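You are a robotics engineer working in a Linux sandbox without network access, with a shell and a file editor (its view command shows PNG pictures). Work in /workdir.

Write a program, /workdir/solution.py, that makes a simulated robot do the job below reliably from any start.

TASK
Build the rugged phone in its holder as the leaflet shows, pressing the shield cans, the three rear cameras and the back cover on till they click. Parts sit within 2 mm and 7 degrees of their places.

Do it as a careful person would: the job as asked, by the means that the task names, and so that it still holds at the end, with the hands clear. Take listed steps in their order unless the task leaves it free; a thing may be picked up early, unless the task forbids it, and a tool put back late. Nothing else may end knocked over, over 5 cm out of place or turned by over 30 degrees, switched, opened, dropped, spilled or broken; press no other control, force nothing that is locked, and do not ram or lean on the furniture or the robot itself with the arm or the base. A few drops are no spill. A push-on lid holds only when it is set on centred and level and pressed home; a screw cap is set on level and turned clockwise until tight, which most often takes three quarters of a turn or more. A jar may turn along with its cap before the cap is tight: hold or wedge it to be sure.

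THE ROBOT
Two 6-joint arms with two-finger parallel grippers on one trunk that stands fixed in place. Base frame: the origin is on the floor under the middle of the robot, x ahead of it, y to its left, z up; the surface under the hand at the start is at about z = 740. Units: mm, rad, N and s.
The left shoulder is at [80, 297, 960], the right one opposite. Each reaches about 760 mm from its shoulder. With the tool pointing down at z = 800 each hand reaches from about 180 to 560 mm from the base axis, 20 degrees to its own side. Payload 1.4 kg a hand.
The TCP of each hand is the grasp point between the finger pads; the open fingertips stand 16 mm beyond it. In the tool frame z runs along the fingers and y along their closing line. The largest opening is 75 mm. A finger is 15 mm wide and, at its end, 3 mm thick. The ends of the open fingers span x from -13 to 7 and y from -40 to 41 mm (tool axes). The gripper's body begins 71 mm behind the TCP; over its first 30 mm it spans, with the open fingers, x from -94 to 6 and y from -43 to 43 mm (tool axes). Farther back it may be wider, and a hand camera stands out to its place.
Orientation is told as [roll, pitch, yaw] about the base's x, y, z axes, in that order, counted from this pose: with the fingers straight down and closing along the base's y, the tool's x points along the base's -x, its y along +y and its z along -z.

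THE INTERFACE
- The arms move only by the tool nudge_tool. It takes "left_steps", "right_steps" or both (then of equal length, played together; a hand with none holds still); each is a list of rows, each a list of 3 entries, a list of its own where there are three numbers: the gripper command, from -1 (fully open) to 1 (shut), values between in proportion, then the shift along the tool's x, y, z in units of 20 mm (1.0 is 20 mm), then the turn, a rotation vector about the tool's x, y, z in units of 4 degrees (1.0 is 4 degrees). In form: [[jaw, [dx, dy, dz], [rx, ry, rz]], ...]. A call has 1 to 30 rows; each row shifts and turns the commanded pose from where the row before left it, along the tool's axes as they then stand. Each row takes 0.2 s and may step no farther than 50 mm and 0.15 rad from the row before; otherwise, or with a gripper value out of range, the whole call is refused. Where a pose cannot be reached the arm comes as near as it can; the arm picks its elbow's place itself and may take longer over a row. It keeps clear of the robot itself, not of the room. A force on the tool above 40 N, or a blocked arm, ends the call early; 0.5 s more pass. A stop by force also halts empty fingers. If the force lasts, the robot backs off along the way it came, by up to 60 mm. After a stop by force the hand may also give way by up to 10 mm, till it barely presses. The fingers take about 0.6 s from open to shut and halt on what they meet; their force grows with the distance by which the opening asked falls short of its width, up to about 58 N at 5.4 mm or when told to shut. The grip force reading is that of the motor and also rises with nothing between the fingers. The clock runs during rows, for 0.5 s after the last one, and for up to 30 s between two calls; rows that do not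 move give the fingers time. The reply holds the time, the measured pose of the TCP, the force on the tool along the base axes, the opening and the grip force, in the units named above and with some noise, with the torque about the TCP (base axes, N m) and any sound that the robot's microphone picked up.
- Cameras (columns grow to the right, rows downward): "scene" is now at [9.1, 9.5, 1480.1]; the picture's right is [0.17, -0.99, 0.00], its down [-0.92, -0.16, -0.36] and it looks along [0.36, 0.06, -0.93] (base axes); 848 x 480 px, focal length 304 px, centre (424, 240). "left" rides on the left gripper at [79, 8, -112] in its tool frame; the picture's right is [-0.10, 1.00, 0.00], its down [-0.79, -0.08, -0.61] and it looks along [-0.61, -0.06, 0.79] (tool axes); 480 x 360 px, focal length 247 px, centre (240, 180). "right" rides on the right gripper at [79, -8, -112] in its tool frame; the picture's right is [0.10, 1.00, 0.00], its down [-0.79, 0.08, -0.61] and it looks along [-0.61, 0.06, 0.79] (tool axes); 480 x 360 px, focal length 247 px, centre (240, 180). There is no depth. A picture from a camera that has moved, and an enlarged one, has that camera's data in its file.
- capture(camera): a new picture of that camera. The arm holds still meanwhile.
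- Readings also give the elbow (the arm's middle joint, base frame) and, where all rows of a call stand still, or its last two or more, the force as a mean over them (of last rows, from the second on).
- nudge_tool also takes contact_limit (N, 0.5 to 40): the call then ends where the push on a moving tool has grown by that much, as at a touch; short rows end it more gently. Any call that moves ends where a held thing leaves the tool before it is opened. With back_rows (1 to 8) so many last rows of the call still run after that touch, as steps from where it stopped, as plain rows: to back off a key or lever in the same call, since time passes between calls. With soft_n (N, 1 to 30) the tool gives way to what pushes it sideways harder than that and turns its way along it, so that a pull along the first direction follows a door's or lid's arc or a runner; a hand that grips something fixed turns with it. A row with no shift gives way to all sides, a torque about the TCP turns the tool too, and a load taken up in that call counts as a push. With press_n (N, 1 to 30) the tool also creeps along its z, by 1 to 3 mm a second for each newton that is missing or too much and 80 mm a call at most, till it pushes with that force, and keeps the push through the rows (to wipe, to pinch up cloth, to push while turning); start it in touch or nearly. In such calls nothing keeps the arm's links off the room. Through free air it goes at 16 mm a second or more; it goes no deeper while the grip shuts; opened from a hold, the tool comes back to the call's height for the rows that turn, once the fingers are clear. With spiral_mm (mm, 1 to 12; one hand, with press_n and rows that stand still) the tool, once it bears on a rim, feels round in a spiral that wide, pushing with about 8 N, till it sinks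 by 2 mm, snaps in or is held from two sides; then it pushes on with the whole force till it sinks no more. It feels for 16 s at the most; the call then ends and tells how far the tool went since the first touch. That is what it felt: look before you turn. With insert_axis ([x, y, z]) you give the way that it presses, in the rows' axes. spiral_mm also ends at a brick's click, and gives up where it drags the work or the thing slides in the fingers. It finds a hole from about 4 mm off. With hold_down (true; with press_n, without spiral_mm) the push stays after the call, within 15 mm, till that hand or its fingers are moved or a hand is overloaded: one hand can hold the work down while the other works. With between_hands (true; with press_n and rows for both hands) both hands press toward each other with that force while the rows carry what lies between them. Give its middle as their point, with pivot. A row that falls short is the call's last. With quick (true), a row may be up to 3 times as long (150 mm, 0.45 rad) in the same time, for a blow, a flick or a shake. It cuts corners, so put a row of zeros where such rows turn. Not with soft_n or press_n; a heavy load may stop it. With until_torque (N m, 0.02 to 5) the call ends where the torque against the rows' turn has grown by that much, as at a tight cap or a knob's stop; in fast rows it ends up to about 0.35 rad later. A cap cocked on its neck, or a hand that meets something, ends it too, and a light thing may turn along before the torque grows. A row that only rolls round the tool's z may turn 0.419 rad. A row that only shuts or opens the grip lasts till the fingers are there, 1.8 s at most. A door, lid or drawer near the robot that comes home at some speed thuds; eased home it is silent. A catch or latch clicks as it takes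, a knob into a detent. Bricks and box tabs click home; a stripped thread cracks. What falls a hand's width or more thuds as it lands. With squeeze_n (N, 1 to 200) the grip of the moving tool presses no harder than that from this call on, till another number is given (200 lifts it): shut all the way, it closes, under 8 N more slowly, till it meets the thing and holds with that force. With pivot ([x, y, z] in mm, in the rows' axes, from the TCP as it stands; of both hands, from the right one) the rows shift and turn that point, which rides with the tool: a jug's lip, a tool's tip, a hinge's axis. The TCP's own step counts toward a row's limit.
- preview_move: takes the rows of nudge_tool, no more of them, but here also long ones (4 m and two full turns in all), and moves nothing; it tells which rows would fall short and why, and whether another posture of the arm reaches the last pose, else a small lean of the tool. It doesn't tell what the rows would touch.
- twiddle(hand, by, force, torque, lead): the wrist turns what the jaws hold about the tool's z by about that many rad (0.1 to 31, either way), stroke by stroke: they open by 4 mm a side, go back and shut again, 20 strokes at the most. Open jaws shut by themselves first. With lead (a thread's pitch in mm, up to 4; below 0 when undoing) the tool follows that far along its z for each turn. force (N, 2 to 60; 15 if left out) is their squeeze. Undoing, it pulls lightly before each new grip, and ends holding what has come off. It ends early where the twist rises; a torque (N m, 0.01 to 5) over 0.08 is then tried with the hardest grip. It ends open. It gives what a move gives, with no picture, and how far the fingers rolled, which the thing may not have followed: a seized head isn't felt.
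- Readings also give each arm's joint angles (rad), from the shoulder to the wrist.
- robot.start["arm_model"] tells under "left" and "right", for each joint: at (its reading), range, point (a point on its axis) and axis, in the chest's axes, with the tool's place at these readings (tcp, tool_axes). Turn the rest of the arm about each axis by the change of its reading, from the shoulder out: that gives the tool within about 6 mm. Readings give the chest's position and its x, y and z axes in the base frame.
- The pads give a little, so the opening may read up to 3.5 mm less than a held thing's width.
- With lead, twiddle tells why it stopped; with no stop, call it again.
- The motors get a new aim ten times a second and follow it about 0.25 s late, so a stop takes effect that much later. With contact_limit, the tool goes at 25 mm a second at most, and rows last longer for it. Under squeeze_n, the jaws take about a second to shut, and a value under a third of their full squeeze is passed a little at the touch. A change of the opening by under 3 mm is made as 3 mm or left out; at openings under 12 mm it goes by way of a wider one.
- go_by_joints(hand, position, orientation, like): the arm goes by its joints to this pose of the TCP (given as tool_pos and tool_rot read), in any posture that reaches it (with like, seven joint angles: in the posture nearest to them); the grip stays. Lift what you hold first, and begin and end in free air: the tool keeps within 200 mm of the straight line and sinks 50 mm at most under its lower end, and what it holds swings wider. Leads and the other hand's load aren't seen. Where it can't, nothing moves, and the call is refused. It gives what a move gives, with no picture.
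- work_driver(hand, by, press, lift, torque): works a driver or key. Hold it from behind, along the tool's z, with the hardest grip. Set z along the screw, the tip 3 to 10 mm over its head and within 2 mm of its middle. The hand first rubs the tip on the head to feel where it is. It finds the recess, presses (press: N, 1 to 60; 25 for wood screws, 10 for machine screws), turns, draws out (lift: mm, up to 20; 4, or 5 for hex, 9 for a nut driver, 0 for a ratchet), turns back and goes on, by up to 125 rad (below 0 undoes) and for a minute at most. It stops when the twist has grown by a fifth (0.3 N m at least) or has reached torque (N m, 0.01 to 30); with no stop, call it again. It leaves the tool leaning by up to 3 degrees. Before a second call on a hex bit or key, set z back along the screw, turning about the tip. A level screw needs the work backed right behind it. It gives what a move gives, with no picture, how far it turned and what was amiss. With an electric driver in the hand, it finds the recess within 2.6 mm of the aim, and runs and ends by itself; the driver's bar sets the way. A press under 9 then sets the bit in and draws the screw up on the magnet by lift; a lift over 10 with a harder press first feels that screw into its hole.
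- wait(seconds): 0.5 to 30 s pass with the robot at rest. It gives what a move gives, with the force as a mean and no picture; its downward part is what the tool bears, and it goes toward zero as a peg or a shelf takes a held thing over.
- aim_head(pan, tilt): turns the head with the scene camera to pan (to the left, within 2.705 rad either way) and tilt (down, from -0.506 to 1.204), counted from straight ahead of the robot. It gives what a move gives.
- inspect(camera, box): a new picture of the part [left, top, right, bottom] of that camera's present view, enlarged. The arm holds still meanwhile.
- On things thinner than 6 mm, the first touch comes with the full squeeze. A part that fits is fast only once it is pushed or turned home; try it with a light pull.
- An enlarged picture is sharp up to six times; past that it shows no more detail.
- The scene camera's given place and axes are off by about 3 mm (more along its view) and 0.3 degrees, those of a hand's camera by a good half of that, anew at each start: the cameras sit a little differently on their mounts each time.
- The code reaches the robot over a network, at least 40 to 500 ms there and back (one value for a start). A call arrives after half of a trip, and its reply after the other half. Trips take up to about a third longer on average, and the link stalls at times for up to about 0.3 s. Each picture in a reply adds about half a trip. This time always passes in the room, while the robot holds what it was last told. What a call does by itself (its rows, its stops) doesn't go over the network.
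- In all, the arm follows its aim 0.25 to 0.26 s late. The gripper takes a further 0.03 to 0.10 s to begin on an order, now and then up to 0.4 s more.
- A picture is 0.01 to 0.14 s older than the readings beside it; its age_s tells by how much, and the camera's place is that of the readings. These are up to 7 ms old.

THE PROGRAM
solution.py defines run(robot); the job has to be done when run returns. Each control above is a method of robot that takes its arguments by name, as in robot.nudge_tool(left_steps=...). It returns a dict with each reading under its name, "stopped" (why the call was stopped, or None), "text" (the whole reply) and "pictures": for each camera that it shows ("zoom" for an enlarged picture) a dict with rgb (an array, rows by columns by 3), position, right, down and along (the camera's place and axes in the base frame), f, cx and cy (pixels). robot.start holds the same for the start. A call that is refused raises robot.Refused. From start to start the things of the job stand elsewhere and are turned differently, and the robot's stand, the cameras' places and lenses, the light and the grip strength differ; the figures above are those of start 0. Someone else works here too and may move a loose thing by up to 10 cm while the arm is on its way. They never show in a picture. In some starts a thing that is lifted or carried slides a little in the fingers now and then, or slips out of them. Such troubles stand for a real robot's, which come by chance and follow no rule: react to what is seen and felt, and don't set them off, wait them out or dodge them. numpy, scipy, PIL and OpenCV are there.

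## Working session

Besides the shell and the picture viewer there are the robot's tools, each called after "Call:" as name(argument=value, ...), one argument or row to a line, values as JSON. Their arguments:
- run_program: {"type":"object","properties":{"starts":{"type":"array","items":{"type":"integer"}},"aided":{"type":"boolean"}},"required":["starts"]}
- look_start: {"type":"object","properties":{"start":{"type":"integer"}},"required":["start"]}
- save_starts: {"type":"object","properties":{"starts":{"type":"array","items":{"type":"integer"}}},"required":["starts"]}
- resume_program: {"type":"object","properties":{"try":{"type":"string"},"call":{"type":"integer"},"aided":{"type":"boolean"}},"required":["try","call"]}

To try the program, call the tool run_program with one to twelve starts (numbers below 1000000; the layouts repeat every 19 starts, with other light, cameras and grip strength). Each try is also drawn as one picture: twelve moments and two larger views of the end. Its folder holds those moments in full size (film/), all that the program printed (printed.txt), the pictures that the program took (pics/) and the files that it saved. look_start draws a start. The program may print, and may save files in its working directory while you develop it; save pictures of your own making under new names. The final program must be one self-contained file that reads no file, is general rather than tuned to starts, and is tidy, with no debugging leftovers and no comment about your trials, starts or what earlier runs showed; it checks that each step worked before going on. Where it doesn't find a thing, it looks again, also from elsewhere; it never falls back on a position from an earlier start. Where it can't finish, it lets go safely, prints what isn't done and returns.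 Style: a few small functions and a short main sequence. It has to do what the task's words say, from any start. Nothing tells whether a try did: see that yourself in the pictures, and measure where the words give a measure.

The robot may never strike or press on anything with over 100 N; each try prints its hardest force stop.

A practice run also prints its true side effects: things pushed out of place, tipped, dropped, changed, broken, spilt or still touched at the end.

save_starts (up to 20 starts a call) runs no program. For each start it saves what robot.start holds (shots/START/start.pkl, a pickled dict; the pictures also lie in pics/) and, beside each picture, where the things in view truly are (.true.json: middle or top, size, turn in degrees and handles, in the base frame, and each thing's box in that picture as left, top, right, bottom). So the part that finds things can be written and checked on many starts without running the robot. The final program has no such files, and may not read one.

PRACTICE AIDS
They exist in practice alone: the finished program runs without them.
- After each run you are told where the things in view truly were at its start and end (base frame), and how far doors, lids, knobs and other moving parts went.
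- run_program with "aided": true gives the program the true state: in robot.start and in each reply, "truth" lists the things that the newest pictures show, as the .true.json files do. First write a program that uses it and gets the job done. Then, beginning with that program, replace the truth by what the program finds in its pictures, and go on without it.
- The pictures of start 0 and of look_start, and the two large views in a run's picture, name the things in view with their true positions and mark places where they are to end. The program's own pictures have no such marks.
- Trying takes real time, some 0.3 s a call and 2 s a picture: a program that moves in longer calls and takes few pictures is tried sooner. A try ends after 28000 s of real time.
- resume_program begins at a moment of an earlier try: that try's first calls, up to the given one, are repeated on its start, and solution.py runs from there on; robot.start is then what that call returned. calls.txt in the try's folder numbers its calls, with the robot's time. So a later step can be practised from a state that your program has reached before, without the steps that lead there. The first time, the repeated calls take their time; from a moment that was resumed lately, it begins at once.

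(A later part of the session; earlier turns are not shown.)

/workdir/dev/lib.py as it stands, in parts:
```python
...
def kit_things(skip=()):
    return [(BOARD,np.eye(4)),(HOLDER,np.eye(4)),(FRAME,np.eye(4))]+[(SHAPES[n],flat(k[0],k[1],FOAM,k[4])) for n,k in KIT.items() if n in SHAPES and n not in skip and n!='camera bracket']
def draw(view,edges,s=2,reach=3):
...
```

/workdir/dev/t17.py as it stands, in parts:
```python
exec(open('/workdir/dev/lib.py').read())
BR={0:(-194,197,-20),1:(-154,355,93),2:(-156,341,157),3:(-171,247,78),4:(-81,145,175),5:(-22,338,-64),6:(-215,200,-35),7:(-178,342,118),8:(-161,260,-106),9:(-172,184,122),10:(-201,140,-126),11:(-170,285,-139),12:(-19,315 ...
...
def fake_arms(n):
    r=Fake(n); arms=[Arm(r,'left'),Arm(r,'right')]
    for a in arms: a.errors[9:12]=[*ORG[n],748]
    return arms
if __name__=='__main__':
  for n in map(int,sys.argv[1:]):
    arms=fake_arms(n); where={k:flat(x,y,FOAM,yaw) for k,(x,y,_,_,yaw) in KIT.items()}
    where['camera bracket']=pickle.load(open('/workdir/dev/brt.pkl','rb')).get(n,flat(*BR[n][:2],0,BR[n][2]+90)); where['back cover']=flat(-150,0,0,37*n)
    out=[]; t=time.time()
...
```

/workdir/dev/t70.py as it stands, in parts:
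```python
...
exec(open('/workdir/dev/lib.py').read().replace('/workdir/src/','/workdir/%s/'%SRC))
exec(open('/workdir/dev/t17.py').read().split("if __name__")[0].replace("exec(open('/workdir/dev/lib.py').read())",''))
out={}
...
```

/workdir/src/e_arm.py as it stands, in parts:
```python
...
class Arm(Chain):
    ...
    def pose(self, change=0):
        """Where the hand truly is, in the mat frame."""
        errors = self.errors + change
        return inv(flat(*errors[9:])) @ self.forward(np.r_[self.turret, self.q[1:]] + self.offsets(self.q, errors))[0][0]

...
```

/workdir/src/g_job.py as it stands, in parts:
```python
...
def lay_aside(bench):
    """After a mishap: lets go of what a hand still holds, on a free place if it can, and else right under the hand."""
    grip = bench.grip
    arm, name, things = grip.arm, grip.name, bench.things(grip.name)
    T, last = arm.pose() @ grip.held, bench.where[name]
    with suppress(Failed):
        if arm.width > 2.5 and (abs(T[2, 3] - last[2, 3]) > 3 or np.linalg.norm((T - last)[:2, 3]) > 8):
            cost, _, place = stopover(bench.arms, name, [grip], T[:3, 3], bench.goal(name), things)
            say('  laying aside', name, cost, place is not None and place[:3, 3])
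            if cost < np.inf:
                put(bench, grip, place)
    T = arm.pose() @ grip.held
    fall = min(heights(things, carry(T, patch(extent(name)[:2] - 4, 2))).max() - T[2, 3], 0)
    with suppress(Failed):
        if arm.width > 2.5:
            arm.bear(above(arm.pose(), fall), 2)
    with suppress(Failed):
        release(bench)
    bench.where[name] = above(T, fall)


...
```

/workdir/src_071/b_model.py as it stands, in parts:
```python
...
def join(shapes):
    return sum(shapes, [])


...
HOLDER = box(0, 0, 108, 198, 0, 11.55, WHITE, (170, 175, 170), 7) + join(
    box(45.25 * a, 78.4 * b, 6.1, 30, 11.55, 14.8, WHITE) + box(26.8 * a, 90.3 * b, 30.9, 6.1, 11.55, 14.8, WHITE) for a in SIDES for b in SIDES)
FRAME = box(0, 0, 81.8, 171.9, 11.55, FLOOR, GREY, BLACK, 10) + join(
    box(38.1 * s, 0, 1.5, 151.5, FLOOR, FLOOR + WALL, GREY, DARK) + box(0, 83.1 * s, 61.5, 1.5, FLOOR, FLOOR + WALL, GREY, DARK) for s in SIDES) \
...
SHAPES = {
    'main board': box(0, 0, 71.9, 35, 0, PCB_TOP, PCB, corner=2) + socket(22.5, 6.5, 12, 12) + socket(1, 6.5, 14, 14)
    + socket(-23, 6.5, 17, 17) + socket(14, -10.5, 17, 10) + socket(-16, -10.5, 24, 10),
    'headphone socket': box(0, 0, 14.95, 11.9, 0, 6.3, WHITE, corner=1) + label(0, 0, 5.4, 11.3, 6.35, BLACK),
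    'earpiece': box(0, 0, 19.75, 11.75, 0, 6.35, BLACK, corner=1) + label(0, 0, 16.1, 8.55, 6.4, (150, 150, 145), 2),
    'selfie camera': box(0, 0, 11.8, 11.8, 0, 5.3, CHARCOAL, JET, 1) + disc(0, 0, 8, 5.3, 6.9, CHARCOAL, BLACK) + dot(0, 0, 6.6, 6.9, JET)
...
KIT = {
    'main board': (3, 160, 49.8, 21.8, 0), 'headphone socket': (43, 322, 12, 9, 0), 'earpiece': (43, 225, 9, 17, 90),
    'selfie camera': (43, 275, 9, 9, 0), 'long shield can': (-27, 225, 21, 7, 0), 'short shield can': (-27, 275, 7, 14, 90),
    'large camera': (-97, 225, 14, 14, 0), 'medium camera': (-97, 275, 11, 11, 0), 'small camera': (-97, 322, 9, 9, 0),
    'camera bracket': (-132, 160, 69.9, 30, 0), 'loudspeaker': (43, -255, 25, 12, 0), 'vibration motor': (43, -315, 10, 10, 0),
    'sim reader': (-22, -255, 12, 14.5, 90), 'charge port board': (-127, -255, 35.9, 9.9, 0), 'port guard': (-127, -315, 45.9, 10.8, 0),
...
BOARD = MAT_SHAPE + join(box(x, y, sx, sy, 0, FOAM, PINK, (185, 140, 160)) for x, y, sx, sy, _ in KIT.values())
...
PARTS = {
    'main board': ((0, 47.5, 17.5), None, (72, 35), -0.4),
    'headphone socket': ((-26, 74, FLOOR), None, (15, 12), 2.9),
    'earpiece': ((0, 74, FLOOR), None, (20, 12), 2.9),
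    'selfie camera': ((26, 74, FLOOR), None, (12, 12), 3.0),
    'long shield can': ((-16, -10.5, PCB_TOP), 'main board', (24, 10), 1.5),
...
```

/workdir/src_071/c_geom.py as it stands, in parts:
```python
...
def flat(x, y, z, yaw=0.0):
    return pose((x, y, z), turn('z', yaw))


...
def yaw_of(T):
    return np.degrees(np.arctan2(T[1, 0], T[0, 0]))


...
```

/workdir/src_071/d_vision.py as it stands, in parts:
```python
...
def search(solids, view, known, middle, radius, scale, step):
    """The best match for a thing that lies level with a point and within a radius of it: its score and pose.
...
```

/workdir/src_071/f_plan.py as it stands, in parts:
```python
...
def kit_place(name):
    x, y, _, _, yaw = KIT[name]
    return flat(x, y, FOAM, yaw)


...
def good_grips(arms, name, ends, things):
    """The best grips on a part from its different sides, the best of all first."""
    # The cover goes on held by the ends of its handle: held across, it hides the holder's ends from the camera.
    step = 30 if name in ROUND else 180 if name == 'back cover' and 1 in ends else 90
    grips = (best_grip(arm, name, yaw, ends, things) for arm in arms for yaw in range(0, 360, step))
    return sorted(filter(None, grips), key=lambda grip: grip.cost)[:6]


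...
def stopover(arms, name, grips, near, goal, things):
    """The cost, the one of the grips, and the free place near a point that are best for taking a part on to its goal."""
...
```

```bash
cd /workdir; export OMP_NUM_THREADS=1 OPENBLAS_NUM_THREADS=1; cat dev/lib.py; cat > dev/t80.py <<'E'
import sys,os
exec(open('/workdir/dev/lib.py').read())
exec(open('/workdir/dev/t17.py').read().split("if __name__")[0].replace("exec(open('/workdir/dev/lib.py').read())",''))
for n,(x,y,yaw) in ((3,(-171,247,168)),(13,(-190,258,-92)),(0,(-194,197,70)),(10,(-201,140,-36))):
    arms=fake_arms(n); name='camera bracket'
    where={k:kit_place(k) for k in KIT}; where['back cover']=flat(-160,10,0,0); where[name]=flat(x,y,0,yaw)
    for k in list(PARTS)[:9]: where[k]=(where[PARTS[k][1]] if PARTS[k][1] else np.eye(4))@pose(PARTS[k][0])
    goal=pose(PARTS[name][0]); things=[(BOARD,np.eye(4)),(HOLDER,np.eye(4)),(FRAME,np.eye(4))]+[(SHAPES[k],T) for k,T in where.items() if k!=name]
    print('L',n)
    for ends in ({0:where[name],1:goal},{0:where[name]},{1:goal}):
        print('  ',list(ends),[(g.arm.side,g.yaw,int(g.tilt),round(g.cost,1),g.gaps.tolist()) for g in good_grips(arms,name,ends,things)])
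    c,g,p=stopover(arms,name,good_grips(arms,name,{0:where[name]},things),where[name][:3,3],goal,things)
    print('   stopover',c,g and (g.arm.side,g.yaw,g.tilt),p is not None and (p[:3,3],yaw_of(p)))
E
python3 dev/t80.py; cat dev/t17.py | head -30
```

```text
import glob,json,pickle,os,sys,time
for f in sorted(glob.glob('/workdir/src/[a-x]_*.py')): exec(compile(open(f).read(),f,'exec'))
np.set_printoptions(precision=2,suppress=True,linewidth=160)
ORG={0:(410,86),1:(560,-64),2:(510,-14),3:(410,-14),4:(460,86),5:(460,86),6:(510,-14),7:(460,86),8:(460,36),9:(510,86),10:(410,86),11:(460,-14),12:(560,136),13:(410,86),14:(510,36),15:(510,-14),16:(460,36),17:(510,136),18:(510,86)}
def loadpic(f):
    f=f.replace('.png','').replace('.json','')
    c=json.load(open(f+'.json')); c['rgb']=cv2.imread(f+'.png')[...,::-1].copy(); return c
def loadview(f,start):
    c=loadpic(f); v=View(c,pose(-np.array([*ORG[start%19],748.]))@camera_pose(c)); v.name=f; return v
def kit_things(skip=()):
    return [(BOARD,np.eye(4)),(HOLDER,np.eye(4)),(FRAME,np.eye(4))]+[(SHAPES[n],flat(k[0],k[1],FOAM,k[4])) for n,k in KIT.items() if n in SHAPES and n not in skip and n!='camera bracket']
def draw(view,edges,s=2,reach=3):
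    im=cv2.resize(view.rgb.astype(np.uint8)[...,::-1],None,fx=s,fy=s,interpolation=cv2.INTER_CUBIC)
    m=cv2.resize(view.free,im.shape[1::-1],interpolation=cv2.INTER_NEAREST)==0
    im[m]=im[m]//2+np.array([60,0,60],np.uint8)
    for e in edges:
        if not len(e.points): continue
        f,st=peaks(e.responses(reach),np.zeros(len(e.points)),1.0)
        for p,ok in zip(view.pixels(e.points),(st>.35)&(abs(f)<1.2)):
            cv2.circle(im,tuple(np.rint(((p+.5)*s-.5)*16).astype(int)),16,(0,255,0) if ok else (0,0,255),-1,cv2.LINE_AA,4)
    return im
def sheet(ims,cols,out):
    h=max(i.shape[0] for i in ims); w=max(i.shape[1] for i in ims)
    M=np.zeros((-(-len(ims)//cols)*h,cols*w,3),np.uint8)
    for k,i in enumerate(ims): M[k//cols*h:k//cols*h+i.shape[0],k%cols*w:k%cols*w+i.shape[1]]=i
    cv2.imwrite(out,M)
def rectify(v,T,x0,x1,y0,y1,s=8,grid=5,gain=1.):
    # picture right = +x, up = +y in the frame T
    xs=np.arange(x0,x1,1/s)+.5/s; ys=np.arange(y1,y0,-1/s)-.5/s
    P=np.stack(np.broadcast_arrays(xs[None,:],ys[:,None],0.),-1)
    im=np.clip(v.sample(v.pixels(carry(T,P)))*gain,0,255).astype(np.uint8)[...,::-1].copy()
    for x in range(int(np.ceil(x0/grid))*grid,int(x1)+1,grid):
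        for y in range(int(np.ceil(y0/grid))*grid,int(y1)+1,grid):
            cv2.circle(im,(int((x-x0)*s),int((y1-y)*s)),1,(0,255,0) if x%10 or y%10 else (0,0,255),-1)
        if x%10==0: cv2.putText(im,str(x),(int((x-x0)*s)-8,12),0,0.4,(0,255,255),1)
    for y in range(int(np.ceil(y0/10))*10,int(y1)+1,10): cv2.putText(im,str(y),(0,int((y1-y)*s)+4),0,0.4,(0,255,255),1)
    return im
def say(*a):
    if VERBOSE: print(*a)
VERBOSE=True
def brief(T):
    s=step_of(T); return '%s %s'%(s[:3],np.degrees(s[3:]).round(1))
L 3
   [0, 1] [('left', 270, 5, np.float64(7.4), [3, 3])]
   [0] [('left', 180, -10, np.float64(3.5), [22, 12]), ('left', 270, 5, np.float64(7.4), [3, 3]), ('right', 270, 25, np.float64(10.5), [3, 3]), ('left', 90, 25, np.float64(10.6), [3, 3])]
   [1] [('left', 0, 5, np.float64(0.5), [22, 8]), ('right', 0, 10, np.float64(1.3), [22, 5]), ('left', 270, 5, np.float64(6.0), [3, 3]), ('right', 90, 15, np.float64(6.3), [3, 3])]
   stopover 4.570915170414864 ('left', 180, np.int64(-10)) (array([-160.,  280.,    0.]), np.float64(89.99999999999999))
L 13
   [0, 1] [('left', 0, 5, np.float64(9.2), [22, 8]), ('left', 90, -20, np.float64(12.3), [3, 3])]
   [0] [('left', 180, 0, np.float64(7.4), [22, 12]), ('left', 0, 5, np.float64(9.0), [22, 12]), ('left', 90, -20, np.float64(11.9), [3, 3]), ('right', 180, 40, np.float64(18.5), [22, 12])]
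   [1] [('left', 0, 0, np.float64(0.4), [22, 12]), ('right', 0, 25, np.float64(5.1), [22, 5]), ('left', 270, 5, np.float64(6.0), [3, 3]), ('left', 90, 0, np.float64(7.3), [3, 3]), ('right', 90, 30, np.float64(9.3), [3, 3])]
   stopover 8.445406637010905 ('left', 180, np.int64(0)) (array([-160.,  240.,    0.]), np.float64(-90.00000000000001))
L 0
   [0, 1] [('left', 0, -5, np.float64(7.1), [22, 5]), ('left', 270, -20, np.float64(12.0), [3, 3])]
   [0] [('left', 0, -10, np.float64(6.2), [22, 12]), ('left', 270, -20, np.float64(12.0), [3, 3]), ('left', 180, 25, np.float64(14.4), [12, 12])]
   [1] [('left', 0, 0, np.float64(0.4), [22, 12]), ('right', 0, 25, np.float64(5.2), [22, 5]), ('left', 270, 5, np.float64(6.0), [3, 3]), ('left', 90, 0, np.float64(7.3), [3, 3]), ('right', 90, 30, np.float64(9.3), [3, 3])]
   stopover 6.806711504718125 ('left', 0, np.int64(-10)) (array([-160.,  280.,    0.]), np.float64(-75.00000000000003))
L 10
   [0, 1] [('left', 0, -15, np.float64(8.1), [22, 5]), ('left', 90, -20, np.float64(14.0), [3, 3])]
   [0] [('left', 0, -15, np.float64(6.2), [22, 12]), ('right', 0, -20, np.float64(9.6), [22, 12]), ('right', 180, 40, np.float64(12.3), [22, 12]), ('left', 90, -20, np.float64(13.6), [3, 3])]
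   [1] [('left', 0, 0, np.float64(0.4), [22, 12]), ('right', 0, 25, np.float64(5.2), [22, 5]), ('left', 270, 5, np.float64(6.0), [3, 3]), ('left', 90, 0, np.float64(7.3), [3, 3]), ('right', 90, 30, np.float64(9.3), [3, 3])]
   stopover 6.749551177556877 ('left', 0, np.int64(-15)) (array([-160.,  240.,    0.]), np.float64(-75.00000000000003))
exec(open('/workdir/dev/lib.py').read())
BR={0:(-194,197,-20),1:(-154,355,93),2:(-156,341,157),3:(-171,247,78),4:(-81,145,175),5:(-22,338,-64),6:(-215,200,-35),7:(-178,342,118),8:(-161,260,-106),9:(-172,184,122),10:(-201,140,-126),11:(-170,285,-139),12:(-19,315,120),13:(-190,258,178),14:(-46,177,73),15:(-161,295,136),16:(-176,339,47),17:(-179,203,135),18:(-182,219,-129)}
class Fake:
    Refused=KeyError
    def __init__(s,n): s.start=pickle.load(open('/workdir/shots/%d/start.pkl'%n,'rb'))
    def go_by_joints(s,**k): return s.start
    def preview_move(s,**k): return {'text':''}
def fake_arms(n):
    r=Fake(n); arms=[Arm(r,'left'),Arm(r,'right')]
    for a in arms: a.errors[9:12]=[*ORG[n],748]
    return arms
if __name__=='__main__':
  for n in map(int,sys.argv[1:]):
    arms=fake_arms(n); where={k:flat(x,y,FOAM,yaw) for k,(x,y,_,_,yaw) in KIT.items()}
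    where['camera bracket']=pickle.load(open('/workdir/dev/brt.pkl','rb')).get(n,flat(*BR[n][:2],0,BR[n][2]+90)); where['back cover']=flat(-150,0,0,37*n)
    out=[]; t=time.time()
    for name in PARTS:
        place,base=PARTS[name][:2]; goal=(where[base] if base else np.eye(4))@pose(place)
        things=[(BOARD,np.eye(4)),(HOLDER,np.eye(4)),(FRAME,np.eye(4))]+[(SHAPES[k],T) for k,T in where.items() if k!=name]
        txt=name[:9]+':'
        for leg in range(3):
            try: g,to=plan(arms,name,where[name],goal,things)
            except Failed as e: txt+='FAIL'; where[name]=goal; break
            txt+='%s%d/%d c%.1f g%g,%g'%(g.arm.side[0],g.yaw,g.tilt,g.cost,*g.gaps); where[name]=to
            if to is goal: break
            txt+=' VIA(%d,%d,%d) '%(*to[:2,3],yaw_of(to))
        out.append(txt)
    print(n,round(time.time()-t),' | '.join(out))
```

```bash
cd /workdir; for r in 062_start108 070_start127 071_start146 068_start117; do echo == $r; grep -B12 -A22 '^camera bracket' runs/$r/log.txt | grep -v settle | cut -c1-200 | sed -n '/DONE small/,/DONE camera b/p' | head -30; done
```

```text
== 062_start108
DONE small camera 704
    body left 90 [-194.03  256.96   -0.17] 88 5
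    body left 90 [-194.06  256.23   -0.61] 88 0
    body left 90 [-194.08  255.36    0.09] 88 5
camera bracket left 0 5 cost 12.13 [np.float64(22.0), np.float64(12.0)]  clock 648.5
    body left 90 [-189.99  258.5    17.84] -92 5
FAILED camera bracket the robot's body is in the way [('left', 57.5), ('right', 75.1)] False
[50][51][52][53][54]   examined camera bracket [0.82 0.06 0.49 0.06] [-190.25  258.02   -0.55] -92.0 lean 0.6 evidence 0.5 
[55]   level 0.75 [-190.27  257.65    0.  ] -92.0
AGAIN camera bracket [-190.27  210.15  -18.85] [  0.3   0.1 -92. ]
    body left 90 [-194.25  258.4    -0.16] -92 5
    body left 90 [-194.27  257.7     0.31] -92 10
    body left 90 [-194.22  259.13   -0.59] -92 0
    body left 90 [-193.62  276.39    0.01] -92 5
    body left 90 [-193.6   277.12   -0.46] -92 0
    body left 90 [-194.9   239.71    0.18] -92 10
    body left 90 [-193.65  275.69    0.49] -92 10
    body left 90 [-194.19  260.      0.11] -92 5
    body left 90 [-194.88  240.41   -0.25] -92 5
    body left 90 [-193.57  277.98    0.2 ] -92 5
    body left 90 [-194.85  241.14   -0.68] -92 0
    body left 90 [-194.15  261.3     0.84] -92 10
    body left 90 [-193.52  279.29    0.9 ] -92 10
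    body left 90 [-193.48  280.53    1.59] -92 15
    body left 90 [-194.25  258.4    -0.16] -92 5
    body left 90 [-194.27  257.7     0.27] -92 10
    body left 90 [-194.22  259.13   -0.59] -92 0
--
    body left 90 [-194.23  259.15    1.52] 88 25
    body left 90 [-194.86  240.83    1.03] 88 20
== 070_start127
== 071_start146
== 068_start117
DONE small camera 653
camera bracket left 270 5 cost 8.19 [3 3]  clock 659.6
[49][50]    see [0.96 0.96] 0.93 [ 0.17 -0.27 -0.  ] [ 0.3  0.1 -0.2]
[51][52]    see [0.95 0.95] 0.45 [-0.62 -1.48 -0.  ] [-0.  -0.  -6.2]
[53][54]    see [0.98 0.98] 0.88 [-0.17 -2.73  0.03] [-0.3  0.1  1.9]
[55][56]    see [0.91 0.9 ] 0.92 [-0.34  0.03  0.  ] [ 0.1  0.  -0.3]
  gripped 71.5 of 72 in hand [-0.09  0.65  0.09] [ 0.23  0.12 -0.3 ]
  down 0 rim 8.7 1.7 [0.78 0.64] [ 0.17 -0.26  0.38] [-0.1  0.3  0.1] F [ 3.5 -3.1  0.6]  width 71.5
  released [0. 0. 0.] [ 0.01  0.16 -0.31] 0.0
[57]    see [0.81 0.66] 0.57 [ 0.1  -0.22  0.19] [1.2 0.6 0.1]
  left [ 0.27 -0.49  0.19] [1.2 0.6 0.2]
DONE camera bracket 726
```

Call:
look_start(
  start=13,
)

```text
clock: 0.0
left_tool_pos: [296.3, 261.6, 973.3]
left_tool_rot: [-0.007, -0.012, -0.001]
left_force: [-0.6, -0.2, -0.2]
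left_wrist_torque: [-0.03, 0.01, 0.0]
left_width: 75.0
left_gripper_force: 0.1
left_joint angles: [0.133, 0.03, 0.0, 1.82, 1.279, 1.564, 0.131]
left_elbow: [87.9, 296.0, 1224.0]
right_tool_pos: [268.9, -38.0, 973.1]
right_tool_rot: [-0.016, 0.005, 0.003]
right_force: [0.0, -1.4, 0.1]
right_wrist_torque: [0.01, -0.03, 0.0]
right_width: 75.0
right_gripper_force: 0.1
right_joint angles: [0.806, 0.372, 0.0, 1.412, 1.374, 1.578, 0.803]
right_elbow: [140.1, -216.0, 1205.9]
chest position: [0.1, 0.2, 959.9]
chest axes: [[1.0, -0.0004, 0.0], [0.0004, 1.0, 0.0], [0.0, 0.0, 1.0]]
pictures: runs/072_start13/pics/000_scene.png, runs/072_start13/pics/000_right.png, runs/072_start13/pics/000_left.png
```

View /workdir/runs/072_start13/pics/000_scene.png

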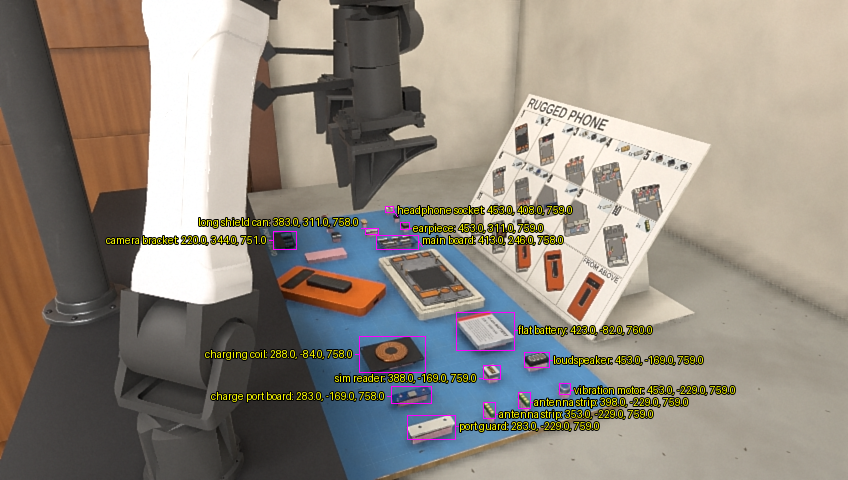

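```bash
cd /workdir; for r in 062_start108 070_start127 071_start146; do echo == $r; sed -n '/DONE small/,/DONE camera b/p' runs/$r/log.txt | grep -v settle | awk '/body/{n++; k=$2" "$(NF-1)" "$NF; s=s" "k";"; next} {if(n) print "   BODY",s; n=0; s=""; print}' | cut -c1-300 | head -24; done; cat runs/070_start127/log.txt | tail -5
```

```text
== 062_start108
DONE small camera 704
   BODY  left 88 5; left 88 0; left 88 5;
camera bracket left 0 5 cost 12.13 [np.float64(22.0), np.float64(12.0)]  clock 648.5
   BODY  left -92 5; camera 75.1)] False;
[50][51][52][53][54]   examined camera bracket [0.82 0.06 0.49 0.06] [-190.25  258.02   -0.55] -92.0 lean 0.6 evidence 0.5 
[55]   level 0.75 [-190.27  257.65    0.  ] -92.0
AGAIN camera bracket [-190.27  210.15  -18.85] [  0.3   0.1 -92. ]
   BODY  left -92 5; left -92 10; left -92 0; left -92 5; left -92 0; left -92 10; left -92 10; left -92 5; left -92 5; left -92 5; left -92 0; left -92 10; left -92 10; left -92 15; left -92 5; left -92 10; left -92 0; left -92 5; left -92 0; left -92 10; left -92 10; left -92 5; left -92 5; left -
camera bracket left 90 -20 cost 14.56 [np.float64(3.0), np.float64(3.0)]  clock 673.1
[56]    see [1. 1.] 0.82 [-1.05 -0.46  2.11] [ 0.  -0.   0.4]
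[57]    see [1. 1.] 0.77 [ 0.26  0.04 -0.28] [ 0. -0.  0.]
  gripped 71.4 of 72 in hand [-0.82 -0.   -0.06] [ 0.2  -0.08  0.17]
  down 0 rim 8.7 1.7 [0.71 0.6 ] [-0.72  0.21  0.73] [-0.5 -0.   0.2] F [-0.4  0.4  0.3]  width 71.4
  released [0. 0. 0.] [-0.17  0.13 -0.07] 0.1
[58]    see [0.78 0.65] 0.65 [-0.15  0.19  0.1 ] [ 1.2 -1.8  0. ]
  left [-0.87  0.4   0.1 ] [ 1.2 -1.8  0.2]
DONE camera bracket 789
== 070_start127
DONE small camera 657
   BODY  left -92 0; left -92 0; left -92 5; left -92 5; left -92 10; left -92 0; left -92 0; left -92 5; left -92 5; left -92 10; left 88 10; left 88 5; left 88 15; left 88 0; left 88 10; left 88 5; left 88 10; left 88 5; left 88 20; left 88 15; left 88 15; left 88 25; left 88 0; left 88 25; left 8
camera bracket left 90 -20 cost 14.67 [3 3]  clock 729.8
[54][55]    see [1. 1.] 0.01 [-0.75  0.13  0.  ] [-0.   0.  -0.1] ev -0.83
FAILED camera bracket the camera bracket is not where it was [('left', 75.2), ('right', 75.2)] False
[56][57][58][59][60]   examined camera bracket [0.07 0.03 0.04 0.05] [-202.32  255.35   12.21] -71.6 lean 4.5 evidence -0.51 
  not found: this is not the camera bracket
[61]  search camera bracket [-190.09  258.19    0.  ] 0.689 [-197.78  162.8     0.  ] -90
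[62][63][64][65][66]   examined camera bracket [0.88 0.11 0.5  0.08] [-197.68  162.37    0.66] -90.2 lean 0.4 evidence 0.5 
[67]   level 0.78 [-197.65  162.66    0.03] -90.2
AGAIN camera bracket [-197.65  115.16  -18.82] [  0.2   0.2 -90.2]
camera bracket right 180 30 cost 7.87 [12 12] ('via', array([-100.,  100.,    0.]), np.float64(-135.0)) clock 148.5
   BODY  right 90 30; camera 75.2)] False;
[68][69][70][71][72]   examined camera bracket [0.87 0.08 0.51 0.08] [-197.68  162.37    0.7 ] -90.2 lean 0.4 evidence 0.49 
[73]   level 0.76 [-197.65  162.68    0.03] -90.2
AGAIN camera bracket [-197.65  115.18  -18.82] [  0.3   0.3 -90.2]
camera bracket right 180 30 cost 10.37 [12 12] ('via', array([-100.,  100.,    0.]), np.float64(-135.0)) clock 834.3
[74][75]    see [0.96 0.92] 0.78 [-0.78  0.    0.01] [-0.1 -0.1  0.1] ev 0.65
[76][77]    see [0.95 0.94] 0.82 [ 0.04 -0.01 -0.  ] [ 0.1 -0.1  0.1] ev 0.65
[78][79]    see [0.96 0.94] 0.8 [-0.12 -0.08  0.  ] [ 0.   0.1 -0. ] ev 0.64
  gripped 34.0 of 35 in hand [1.37 0.64 0.6 ] [ 0.12 -0.23  0.07]
  down 0 rim 0.0 1.7 [0.78 0.77] [0.75 0.47 0.28] [-0.1 -0.2  0.1] F [-2.  -1.9  0.6]  width 34.0
  released [ 0.31 -0.38  0.45] [-0.52  0.29 -0.08] -0.2
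[80]    see [0.8  0.79] 0.81 [0.69 0.05 0.18] [ 0.  -0.   0.1] ev 0.71
== 071_start146
DONE small camera 1148
   BODY  left -92 5; left -92 0; left -92 10; left -92 0; left -92 5; left -92 5; left -92 5; left -92 5; left -92 10; left -92 10; left -92 10; left -92 15; left -92 5; left -92 0; left -92 10; left -92 0; left -92 5; left -92 5; left -92 5; left -92 5; left -92 10; left -92 10; left -92 10; left -
camera bracket left 90 -20 cost 14.64 [3 3]  clock 724.5
[65][66]    see [1. 1.] 0.68 [-0.5   0.54  0.01] [0.1 0.  0. ] ev 0.58
[67][68]    see [1. 1.] 0.71 [ 0.13 -0.25 -0.  ] [-0. -0.  0.] ev 0.46
[69][70]    see [1. 1.] 0.71 [-0.01  0.02 -0.01] [-0.  -0.   0.3] ev 0.47
  gripped 71.5 of 72 in hand [ 0.48  0.08 -0.04] [-0.08  0.12 -0.08]
STOP stopped in row 23 (left hand): the held thing left the tool; the commanded pose is now the measured one [-2.   0.3  1.5] 47.2 stopped in row 23 (left hand): the held thing left the tool; the commanded pose is now the measured one
FAILED camera bracket stopped in row 23 (left hand): the held thing left the tool; the commanded pose is now the measured one [('left', 17.2), ('right', 75.0)] True
  laying aside camera bracket 16.479894594068877 [-160.  240.    0.]
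  released [0. 0. 0.] [ 0.22  0.32 -0.05] 0.0
[71][72][73][74][75]   examined camera bracket [0. 0. 0. 0.] [-168.21  237.59   11.25] -74.0 lean 10.3 evidence -0.85 
  not found: this is not the camera bracket
[76]  search camera bracket [-159.64  240.42    0.  ] 0.306 [-242.71  291.96    0.  ] 90
   BODY  left -75 5; left 150 10; left 150 5; left -90 5; left 135 10; left -90 0; left 135 15; left -75 0; left 135 5; left 120 15; left 150 0; left -75 5; left 120 20; left -90 5; left -105 5; left -60 10; left -75 10; left 105 10; left 105 5; left 120 10; left 120 5; left 135 10; left 135 5; left
  not found: a place is out of reach
[77]  search camera bracket [-150  260    0] 0.075 [ 10.   156.15   0.  ] 0
  not found: nothing here looks like the camera bracket
[78]  search camera bracket [-150   90    0] 0.368 [-242.31  166.15    0.  ] 90
   BODY  left -105 10; left -120 10; left -120 5; left -105 5; left -135 10; left -135 5; left -150 5; left -105 15; left -120 15; left -120 0; left -90 10; left -90 5; left -150 10; left -135 0; left -105 0; left -135 15; left -150 0; left -90 15; left -165 5; left -165 0; left -90 0; left -75 5; l
[79]  search camera bracket [  0 260   0] 0.032 [156.92 162.31   0.  ] 96
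  not found: nothing here looks like the camera bracket
[80]  search camera bracket [ 0 90  0] 0.678 [ 2.31 68.46  0.  ] 0
[81][82][83][84][85]   examined camera bracket [0.19 0.13 0.2  0.15] [-9.74 70.7  21.35] 179.7 lean 10.6 evidence 0.31 
    settle 2 [ 0.71 -0.12  0.67]
  on [0.06 0.26 0.67] 
STOP stopped in row 12 (left hand): the arm was blocked (hand on something outside); the commanded pose is now the measured one [0.  1.6 7.8] 0.0 stopped in row 12 (left hand): the arm was blocked (hand on something outside); the commanded pose is now the measured one
  press left 42 True [-2.5  2.2  1.6]
DONE back cover 1673
```

```bash
cd /workdir; grep -H 'FAILED' runs/0{5,6,7}*_start*/log.txt | grep -i 'left the tool\|slipped' | sed 's/; the commanded pose is now the measured one//' | cut -c1-220; echo; for r in runs/0{62,68,70,71}_*; do echo -n "$(basename $r):$(grep -c FAILED $r/log.txt) "; done; echo; grep -h FAILED runs/0{68,70,71}_*/log.txt | sed 's/\[(.*//; s/stopped in row [0-9]*//' | cut -c1-110 | sort | uniq -c | sort -rn
```

```text
runs/055_start40/log.txt:FAILED battery stopped in row 15 (right hand): the held thing left the tool [('left', 47.1), ('right', 0.9)] True
runs/056_start74/log.txt:FAILED charge port board stopped in row 8 (left hand): the held thing left the tool [('left', 0.0), ('right', 26.9)] True
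runs/056_start77/log.txt:FAILED battery stopped in row 6 (right hand): the held thing left the tool [('left', 46.8), ('right', 0.0)] True
runs/057_start17/log.txt:FAILED main board the held thing left the tool [('left', 0.0), ('right', 75.0)] True
runs/057_start17/log.txt:FAILED camera bracket the held thing left the tool [('left', 0.0), ('right', 75.0)] True
runs/057_start17/log.txt:FAILED charge port board the held thing left the tool [('left', 0.0), ('right', 75.0)] True
runs/057_start17/log.txt:FAILED port guard the held thing left the tool [('left', 0.0), ('right', 75.0)] True
runs/057_start17/log.txt:FAILED battery the held thing left the tool [('left', 0.0), ('right', 75.0)] True
runs/057_start17/log.txt:FAILED charging coil the held thing left the tool [('left', 0.0), ('right', 75.0)] True
runs/057_start17/log.txt:FAILED back cover the held thing left the tool [('left', 0.0), ('right', 75.0)] True
runs/057_start4/log.txt:FAILED main board the held thing left the tool [('left', 0.0), ('right', 75.1)] True
runs/057_start4/log.txt:FAILED camera bracket the held thing left the tool [('left', 0.0), ('right', 75.1)] True
runs/057_start4/log.txt:FAILED charge port board the held thing left the tool [('left', 47.0), ('right', 0.0)] True
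runs/057_start4/log.txt:FAILED port guard the held thing left the tool [('left', 75.1), ('right', 0.0)] True
runs/057_start4/log.txt:FAILED battery the held thing left the tool [('left', 25.9), ('right', 0.0)] True
runs/057_start4/log.txt:FAILED charging coil the held thing left the tool [('left', 0.0), ('right', 74.7)] True
runs/057_start4/log.txt:FAILED back cover the held thing left the tool [('left', 0.0), ('right', 74.7)] True
runs/057_start6/log.txt:FAILED main board the held thing left the tool [('left', 0.0), ('right', 75.0)] True
runs/057_start6/log.txt:FAILED camera bracket the held thing left the tool [('left', 0.0), ('right', 75.0)] True
runs/057_start6/log.txt:FAILED charge port board the held thing left the tool [('left', 75.0), ('right', 0.0)] True
runs/057_start6/log.txt:FAILED port guard the held thing left the tool [('left', 75.0), ('right', 0.0)] True
runs/057_start6/log.txt:FAILED battery the held thing left the tool [('left', 75.0), ('right', 0.0)] True
runs/057_start6/log.txt:FAILED charging coil the held thing left the tool [('left', 75.0), ('right', 0.0)] True
runs/057_start6/log.txt:FAILED back cover the held thing left the tool [('left', 75.0), ('right', 0.0)] True
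runs/057_start8/log.txt:FAILED main board the held thing left the tool [('left', 0.0), ('right', 75.0)] True
runs/057_start8/log.txt:FAILED camera bracket the held thing left the tool [('left', 0.0), ('right', 75.0)] True
runs/057_start8/log.txt:FAILED charge port board the held thing left the tool [('left', 75.0), ('right', 0.0)] True
runs/057_start8/log.txt:FAILED port guard the held thing left the tool [('left', 75.0), ('right', 0.0)] True
runs/057_start8/log.txt:FAILED battery the held thing left the tool [('left', 75.0), ('right', 0.0)] True
runs/057_start8/log.txt:FAILED charging coil the held thing left the tool [('left', 0.0), ('right', 75.0)] True
runs/057_start8/log.txt:FAILED back cover the held thing left the tool [('left', 0.0), ('right', 75.0)] True
runs/058_start1/log.txt:FAILED main board the held thing left the tool [('left', 0.0), ('right', 74.9)] True
runs/058_start1/log.txt:FAILED main board the held thing left the tool [('left', 74.9), ('right', 0.0)] True
runs/058_start1/log.txt:FAILED charge port board the held thing left the tool [('left', 47.1), ('right', 0.0)] True
runs/058_start1/log.txt:FAILED charge port board stopped in row 3 (right hand): the held thing left the tool [('left', 47.1), ('right', 6.5)] True
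runs/058_start1/log.txt:FAILED charge port board stopped in row 5 (right hand): the held thing left the tool [('left', 47.1), ('right', 0.0)] True
runs/058_start10/log.txt:FAILED main board the held thing left the tool [('left', 0.0), ('right', 75.0)] True
runs/058_start10/log.txt:FAILED main board the held thing left the tool [('left', 0.0), ('right', 75.0)] True
runs/058_start10/log.txt:FAILED charge port board the held thing left the tool [('left', 47.0), ('right', 0.0)] True
runs/058_start10/log.txt:FAILED charge port board the held thing left the tool [('left', 47.0), ('right', 0.0)] True
runs/058_start10/log.txt:FAILED charge port board stopped in row 6 (right hand): the held thing left the tool [('left', 75.0), ('right', 0.0)] True
runs/058_start4/log.txt:FAILED main board the held thing left the tool [('left', 0.0), ('right', 75.1)] True
runs/058_start4/log.txt:FAILED main board the held thing left the tool [('left', 0.0), ('right', 75.1)] True
runs/058_start4/log.txt:FAILED charge port board the held thing left the tool [('left', 75.1), ('right', 0.0)] True
runs/058_start4/log.txt:FAILED charge port board the held thing left the tool [('left', 75.1), ('right', 0.0)] True
runs/058_start6/log.txt:FAILED main board the held thing left the tool [('left', 0.0), ('right', 75.0)] True
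runs/058_start6/log.txt:FAILED main board the held thing left the tool [('left', 0.0), ('right', 75.0)] True
runs/058_start6/log.txt:FAILED charge port board the held thing left the tool [('left', 75.0), ('right', 0.0)] True
runs/058_start6/log.txt:FAILED charge port board the held thing left the tool [('left', 75.0), ('right', 0.0)] True
runs/058_start8/log.txt:FAILED main board the held thing left the tool [('left', 0.0), ('right', 75.0)] True
runs/058_start8/log.txt:FAILED main board the held thing left the tool [('left', 0.0), ('right', 75.0)] True
runs/058_start8/log.txt:FAILED charge port board the held thing left the tool [('left', 75.0), ('right', 0.0)] True
runs/058_start8/log.txt:FAILED charge port board the held thing left the tool [('left', 75.0), ('right', 0.0)] True
runs/058_start9/log.txt:FAILED main board the held thing left the tool [('left', 0.0), ('right', 75.1)] True
runs/058_start9/log.txt:FAILED main board the held thing left the tool [('left', 0.0), ('right', 75.1)] True
runs/058_start9/log.txt:FAILED charge port board stopped in row 2 (left hand): the held thing left the tool [('left', 0.0), ('right', 75.1)] False
runs/058_start9/log.txt:FAILED charge port board the held thing left the tool [('left', 0.0), ('right', 0.0)] True
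runs/058_start9/log.txt:FAILED charge port board the held thing left the tool [('left', 0.0), ('right', 75.1)] True
runs/059_start82/log.txt:FAILED charge port board stopped in row 3 (right hand): the held thing left the tool [('left', 46.9), ('right', 0.0)] True
runs/059_start96/log.txt:FAILED short shield can stopped in row 2 (right hand): the held thing left the tool [('left', 21.8), ('right', 0.0)] False
runs/068_start114/log.txt:FAILED battery stopped in row 7 (right hand): the held thing left the tool [('left', 58.3), ('right', 0.0)] True
runs/068_start116/log.txt:FAILED charge port board stopped in row 11 (right hand): the held thing left the tool [('left', 40.0), ('right', 0.0)] True
runs/068_start123/log.txt:FAILED selfie camera stopped in row 4 (left hand): the held thing left the tool [('left', 0.0), ('right', 75.0)] True
runs/070_start129/log.txt:FAILED far antenna strip stopped in row 3 (right hand): the held thing left the tool [('left', 40.1), ('right', 23.0)] False
runs/070_start135/log.txt:FAILED battery stopped in row 8 (right hand): the held thing left the tool [('left', 43.0), ('right', 0.0)] True
runs/071_start145/log.txt:FAILED charge port board stopped in row 9 (left hand): the held thing left the tool [('left', 0.0), ('right', 26.9)] True
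runs/071_start145/log.txt:FAILED near antenna strip stopped in row 2 (left hand): the held thing left the tool [('left', 0.0), ('right', 74.9)] True
runs/071_start146/log.txt:FAILED camera bracket stopped in row 23 (left hand): the held thing left the tool [('left', 17.2), ('right', 75.0)] True

062_start100:2 062_start101:0 062_start102:1 062_start103:1 062_start104:1 062_start105:1 062_start106:0 062_start107:1 062_start108:3 062_start109:0 062_start110:2 062_start111:0 068_start112:0 068_start113:1 068_start114:3 068_start115:4 068_start116:5 068_start117:0 068_start118:0 068_start119:0 068_start120:1 068_start121:0 068_start122:0 068_start123:3 070_start124:0 070_start125:0 070_start126:3 070_start127:2 070_start128:3 070_start129:2 070_start130:1 070_start131:1 070_start132:2 070_start133:0 070_start134:10 070_start135:2 071_start136:1 071_start137:0 071_start138:0 071_start139:2 071_start140:0 071_start141:0 071_start142:1 071_start143:2 071_start144:0 071_start145:6 071_start146:1 071_start147:1 
     10 FAILED far antenna strip no grip suits the far antenna strip 
      9 FAILED charging coil the charging coil does not seat 
      3 FAILED selfie camera the selfie camera lies amiss 
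      3 FAILED near antenna strip the fingers missed the near antenna strip 
      3 FAILED far antenna strip the far antenna strip lies amiss 
      3 FAILED charging coil the charging coil lies amiss 
      3 FAILED back cover the fingers do not get round the back cover 
      2 FAILED charge port board the charge port board does not seat 
      2 FAILED battery  (right hand): the held thing left the tool; the commanded pose is now the measured one 
      1 FAILED sim reader the sim reader is not where it was 
      1 FAILED selfie camera the fingers missed the selfie camera 
      1 FAILED selfie camera  (left hand): the held thing left the tool; the commanded pose is now the measured one 
      1 FAILED port guard the port guard lies amiss 
      1 FAILED near antenna strip the near antenna strip lies amiss 
      1 FAILED near antenna strip the near antenna strip is not where it was 
      1 FAILED near antenna strip  (left hand): the held thing left the tool; the commanded pose is now the measured o
      1 FAILED main board the main board does not seat 
      1 FAILED loudspeaker the loudspeaker lies amiss 
      1 FAILED large camera the large camera lies amiss 
      1 FAILED far antenna strip  (right hand): the held thing left the tool; the commanded pose is now the measured o
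      1 FAILED charging coil the fingers do not get round the charging coil 
      1 FAILED charge port board  (right hand): the held thing left the tool; the commanded pose is now the measured o
      1 FAILED charge port board  (left hand): the held thing left the tool; the commanded pose is now the measured on
      1 FAILED camera bracket the robot's body is in the way 
      1 FAILED camera bracket the camera bracket is not where it was 
      1 FAILED camera bracket  (left hand): the held thing left the tool; the commanded pose is now the measured one 
      1 FAILED camera bracket  (left hand): the force on the tool passed its limit at 40 N (the readings are from afte
      1 FAILED battery the battery lies amiss 
```

```bash
cd /workdir; cat > dev/st9.py <<'E'
import sys,glob,re,numpy as np,collections
np.set_printoptions(precision=2,suppress=True,linewidth=200)
rows=collections.defaultdict(list)
for r in sorted(glob.glob('/workdir/runs/%s*'%sys.argv[1])):
    name=None; cur=[]
    for l in open(r+'/log.txt'):
        m=re.match(r'([a-z ]+) (left|right) (\d+) (-?\d+) cost',l)
        if m: name=m[1]; tag=(r[-3:],m[2][0],m[3],m[4],'via' in l); cur=[]; rows[name].append((tag,cur))
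        m=re.search(r'in hand (\d\.\d+) \[(.*?)\] \[(.*?)\]',l)
        if m and 'gripped' not in l: cur.append([float(m[1]),*map(float,m[2].split()),*map(float,m[3].split())])
for name,v in rows.items():
    a=np.array([c[0] for t,c in v if c]); b=np.array([c[-1] for t,c in v if c])
    print('%-20s'%name,len(a),'hover share %.2f'%np.median(a[:,0]),'x,z,ry,rz med',np.median(a[:,[1,3,5,6]],0),'sd',a[:,[1,3,5,6]].std(0),'| down %.2f'%np.median(b[:,0]),np.median(b[:,[1,3,5,6]],0),b[:,[1,3,5,6]].std(0))
print()
for name,v in rows.items():
    for t,c in v:
        c=np.array(c)
        if len(c) and (np.abs(c[:,1]).max()>1.0 or np.abs(c[:,5]).max()>5 or c[:,0].min()<0.25): print(name,t,' '.join('%.2f:%.1f/%.1f/%.0f'%(x[0],x[1],x[3],x[5]) for x in c))
E
python3 dev/st9.py 071
```

```text
main board           12 hover share 0.80 x,z,ry,rz med [ 0.15 -0.01  0.    0.  ] sd [0.15 0.22 0.13 0.1 ] | down 0.81 [0.08 0.05 0.   0.  ] [0.17 0.21 0.16 0.08]
headphone socket     13 hover share 0.81 x,z,ry,rz med [ 0.24  0.   -0.9   0.  ] sd [0.25 0.01 0.87 0.  ] | down 0.80 [ 0.14  0.   -0.3   0.  ] [0.27 0.   0.63 0.  ]
earpiece             12 hover share 0.94 x,z,ry,rz med [ 0.22  0.   -0.25  0.  ] sd [0.24 0.   0.56 0.  ] | down 0.66 [ 0.12  0.   -0.05  0.  ] [0.32 0.   0.24 0.  ]
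selfie camera        12 hover share 0.46 x,z,ry,rz med [ 0.37  0.   -1.    0.  ] sd [0.29 0.01 0.81 0.03] | down 0.39 [ 0.1   0.   -0.75  0.  ] [0.22 0.   0.31 0.  ]
long shield can      12 hover share 0.82 x,z,ry,rz med [ 0.32  0.01 -0.7   0.  ] sd [0.33 0.01 0.25 0.06] | down 0.81 [ 0.32  0.01 -0.85  0.  ] [0.32 0.01 0.26 0.05]
short shield can     12 hover share 0.68 x,z,ry,rz med [ 0.4   0.01 -1.05  0.  ] sd [0.19 0.   0.42 0.04] | down 0.70 [ 0.47  0.01 -1.25  0.  ] [0.21 0.01 0.49 0.  ]
large camera         12 hover share 0.61 x,z,ry,rz med [ 0.02 -0.01  0.2   0.  ] sd [0.36 0.01 0.83 0.04] | down 0.65 [-0.08  0.01  0.45  0.  ] [0.25 0.   0.93 0.05]
medium camera        12 hover share 0.75 x,z,ry,rz med [ 0.3   0.   -1.05  0.  ] sd [0.45 0.01 0.64 0.03] | down 0.77 [ 0.05  0.01 -0.85  0.  ] [0.36 0.01 0.97 0.04]
small camera         12 hover share 0.62 x,z,ry,rz med [ 0.51  0.   -0.25  0.  ] sd [0.49 0.01 0.95 0.  ] | down 0.61 [ 0.35  0.   -0.15  0.  ] [0.5  0.01 0.74 0.  ]
camera bracket       14 hover share 0.73 x,z,ry,rz med [ 0.06  0.08  0.15 -0.05] sd [0.29 0.3  0.23 0.22] | down 0.52 [ 0.29  0.    0.25 -0.2 ] [0.41 0.32 0.76 0.22]
loudspeaker          11 hover share 0.84 x,z,ry,rz med [0.03 0.   0.   0.  ] sd [0.47 0.01 0.31 0.04] | down 0.78 [0.01 0.01 0.   0.  ] [0.31 0.01 0.21 0.04]
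vibration motor      10 hover share 0.80 x,z,ry,rz med [ 0.15  0.   -0.35  0.  ] sd [0.48 0.01 0.83 0.  ] | down 0.76 [ 0.11  0.01 -0.65  0.  ] [0.53 0.02 0.6  0.  ]
sim reader           11 hover share 0.78 x,z,ry,rz med [ 0.1   0.01 -0.8   0.  ] sd [0.25 0.01 0.43 0.06] | down 0.85 [ 0.24  0.01 -1.2  -0.1 ] [0.27 0.01 0.52 0.07]
charge port board    10 hover share 0.81 x,z,ry,rz med [-0.07  0.25  0.1   0.2 ] sd [0.2  0.27 1.56 0.23] | down 0.72 [-0.21  0.39 -0.55  0.05] [0.6  0.31 1.19 0.19]
port guard           11 hover share 0.91 x,z,ry,rz med [-0.12  0.39  0.    0.  ] sd [0.38 0.29 1.43 0.09] | down 0.95 [-0.08  0.51 -0.4   0.  ] [0.35 0.19 0.69 0.28]
far antenna strip    16 hover share 0.69 x,z,ry,rz med [ 0.32  0.   -0.5   0.  ] sd [0.51 0.01 1.43 0.06] | down 0.65 [ 0.23  0.   -0.5   0.  ] [0.49 0.01 1.31 0.05]
near antenna strip   11 hover share 0.63 x,z,ry,rz med [0.25 0.   0.1  0.  ] sd [0.59 0.   0.43 0.04] | down 0.44 [ 0.12  0.   -0.5   0.  ] [0.46 0.   0.34 0.  ]
battery              11 hover share 0.81 x,z,ry,rz med [0.   0.09 0.   0.1 ] sd [0.3  0.37 0.93 0.12] | down 0.92 [ 0.    0.01 -0.2   0.  ] [0.45 0.44 0.39 0.14]
charging coil        13 hover share 0.80 x,z,ry,rz med [0.06 0.01 0.1  0.  ] sd [0.7  0.36 0.26 1.82] | down 0.78 [ 0.04  0.1  -0.1   0.  ] [0.68 0.25 0.88 1.81]
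back cover           14 hover share 0.84 x,z,ry,rz med [-0.01 -0.09  0.05  0.  ] sd [0.45 0.06 0.4  0.13] | down 0.91 [-0.01 -0.08  0.3   0.  ] [0.46 0.05 0.24 0.13]

earpiece ('144', 'l', '270', '10', False) 0.42:0.7/0.0/-0 0.35:1.1/0.0/-0
earpiece ('145', 'l', '270', '25', False) 0.62:0.5/-0.0/1 0.38:-1.3/0.0/0 0.62:0.4/0.0/-0
selfie camera ('144', 'l', '270', '15', False) 0.24:0.4/0.0/-0 0.23:-0.2/-0.0/-0
short shield can ('147', 'l', '0', '20', False) 0.48:0.9/0.0/-0 0.59:1.1/0.0/-1
medium camera ('139', 'l', '0', '20', False) 0.43:1.4/-0.0/0 0.17:-0.4/-0.0/-0
small camera ('137', 'l', '0', '10', False) 0.64:0.9/-0.0/1 0.62:1.3/0.0/-2
small camera ('140', 'l', '0', '5', False) 0.83:1.1/0.0/-2 0.80:1.0/0.0/-1
camera bracket ('145', 'l', '0', '15', False) 0.68:0.3/0.3/0 0.52:1.2/0.0/1
loudspeaker ('139', 'r', '0', '20', False) 0.48:-1.2/0.0/1 0.40:0.1/0.0/0 0.37:0.1/0.0/0 0.36:0.1/-0.0/0
vibration motor ('140', 'r', '30', '20', False) 0.74:1.6/0.0/-0 0.92:1.6/0.1/-2 0.69:1.6/0.1/-2 0.92:1.6/0.1/-2 0.72:1.6/0.1/-2
charge port board ('144', 'r', '90', '10', False) 0.89:0.4/0.4/0 0.61:-1.1/0.4/3
charge port board ('147', 'r', '90', '20', False) 0.79:-0.0/0.4/-0 0.76:-0.0/0.6/-0 0.52:-1.4/0.4/-0
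far antenna strip ('143', 'r', '90', '30', False) 0.49:1.8/0.0/-0 0.38:1.6/0.0/-1
near antenna strip ('145', 'l', '270', '40', False) 0.44:1.6/-0.0/1 0.14:1.1/-0.0/0
battery ('142', 'r', '90', '35', False) 0.80:-0.1/0.1/-0 0.99:-1.1/0.2/-0
charging coil ('139', 'r', '30', '15', False) 0.81:1.4/0.2/0 0.78:1.5/0.4/-2 0.79:1.5/0.4/-2 0.77:1.5/0.4/-2 0.74:1.4/0.3/1 0.62:1.5/0.1/1 0.33:-0.1/0.2/1 0.73:1.5/0.2/1
charging coil ('139', 'r', '60', '25', False) 0.69:-1.4/0.8/0 0.75:-1.4/0.7/0
charging coil ('145', 'l', '330', '20', False) 0.71:1.2/0.2/0 0.63:1.0/0.4/0 0.68:1.0/0.3/1 0.71:0.9/0.5/0 0.66:1.0/0.5/0 0.67:1.0/0.5/1 0.70:1.0/0.5/0 0.70:1.1/0.6/-2 0.65:1.0/0.5/0 0.61:0.9/0.6/1 0.65:1.0/0.6/0 0.66:1.0/0.6/0 0.64:0.9/0.6/0 0.76:1.1/0.4/0 0.79:1.1/0.4/-1
back cover ('145', 'l', '90', '5', True) 0.30:-1.2/0.0/2 0.33:-1.1/0.0/1
```

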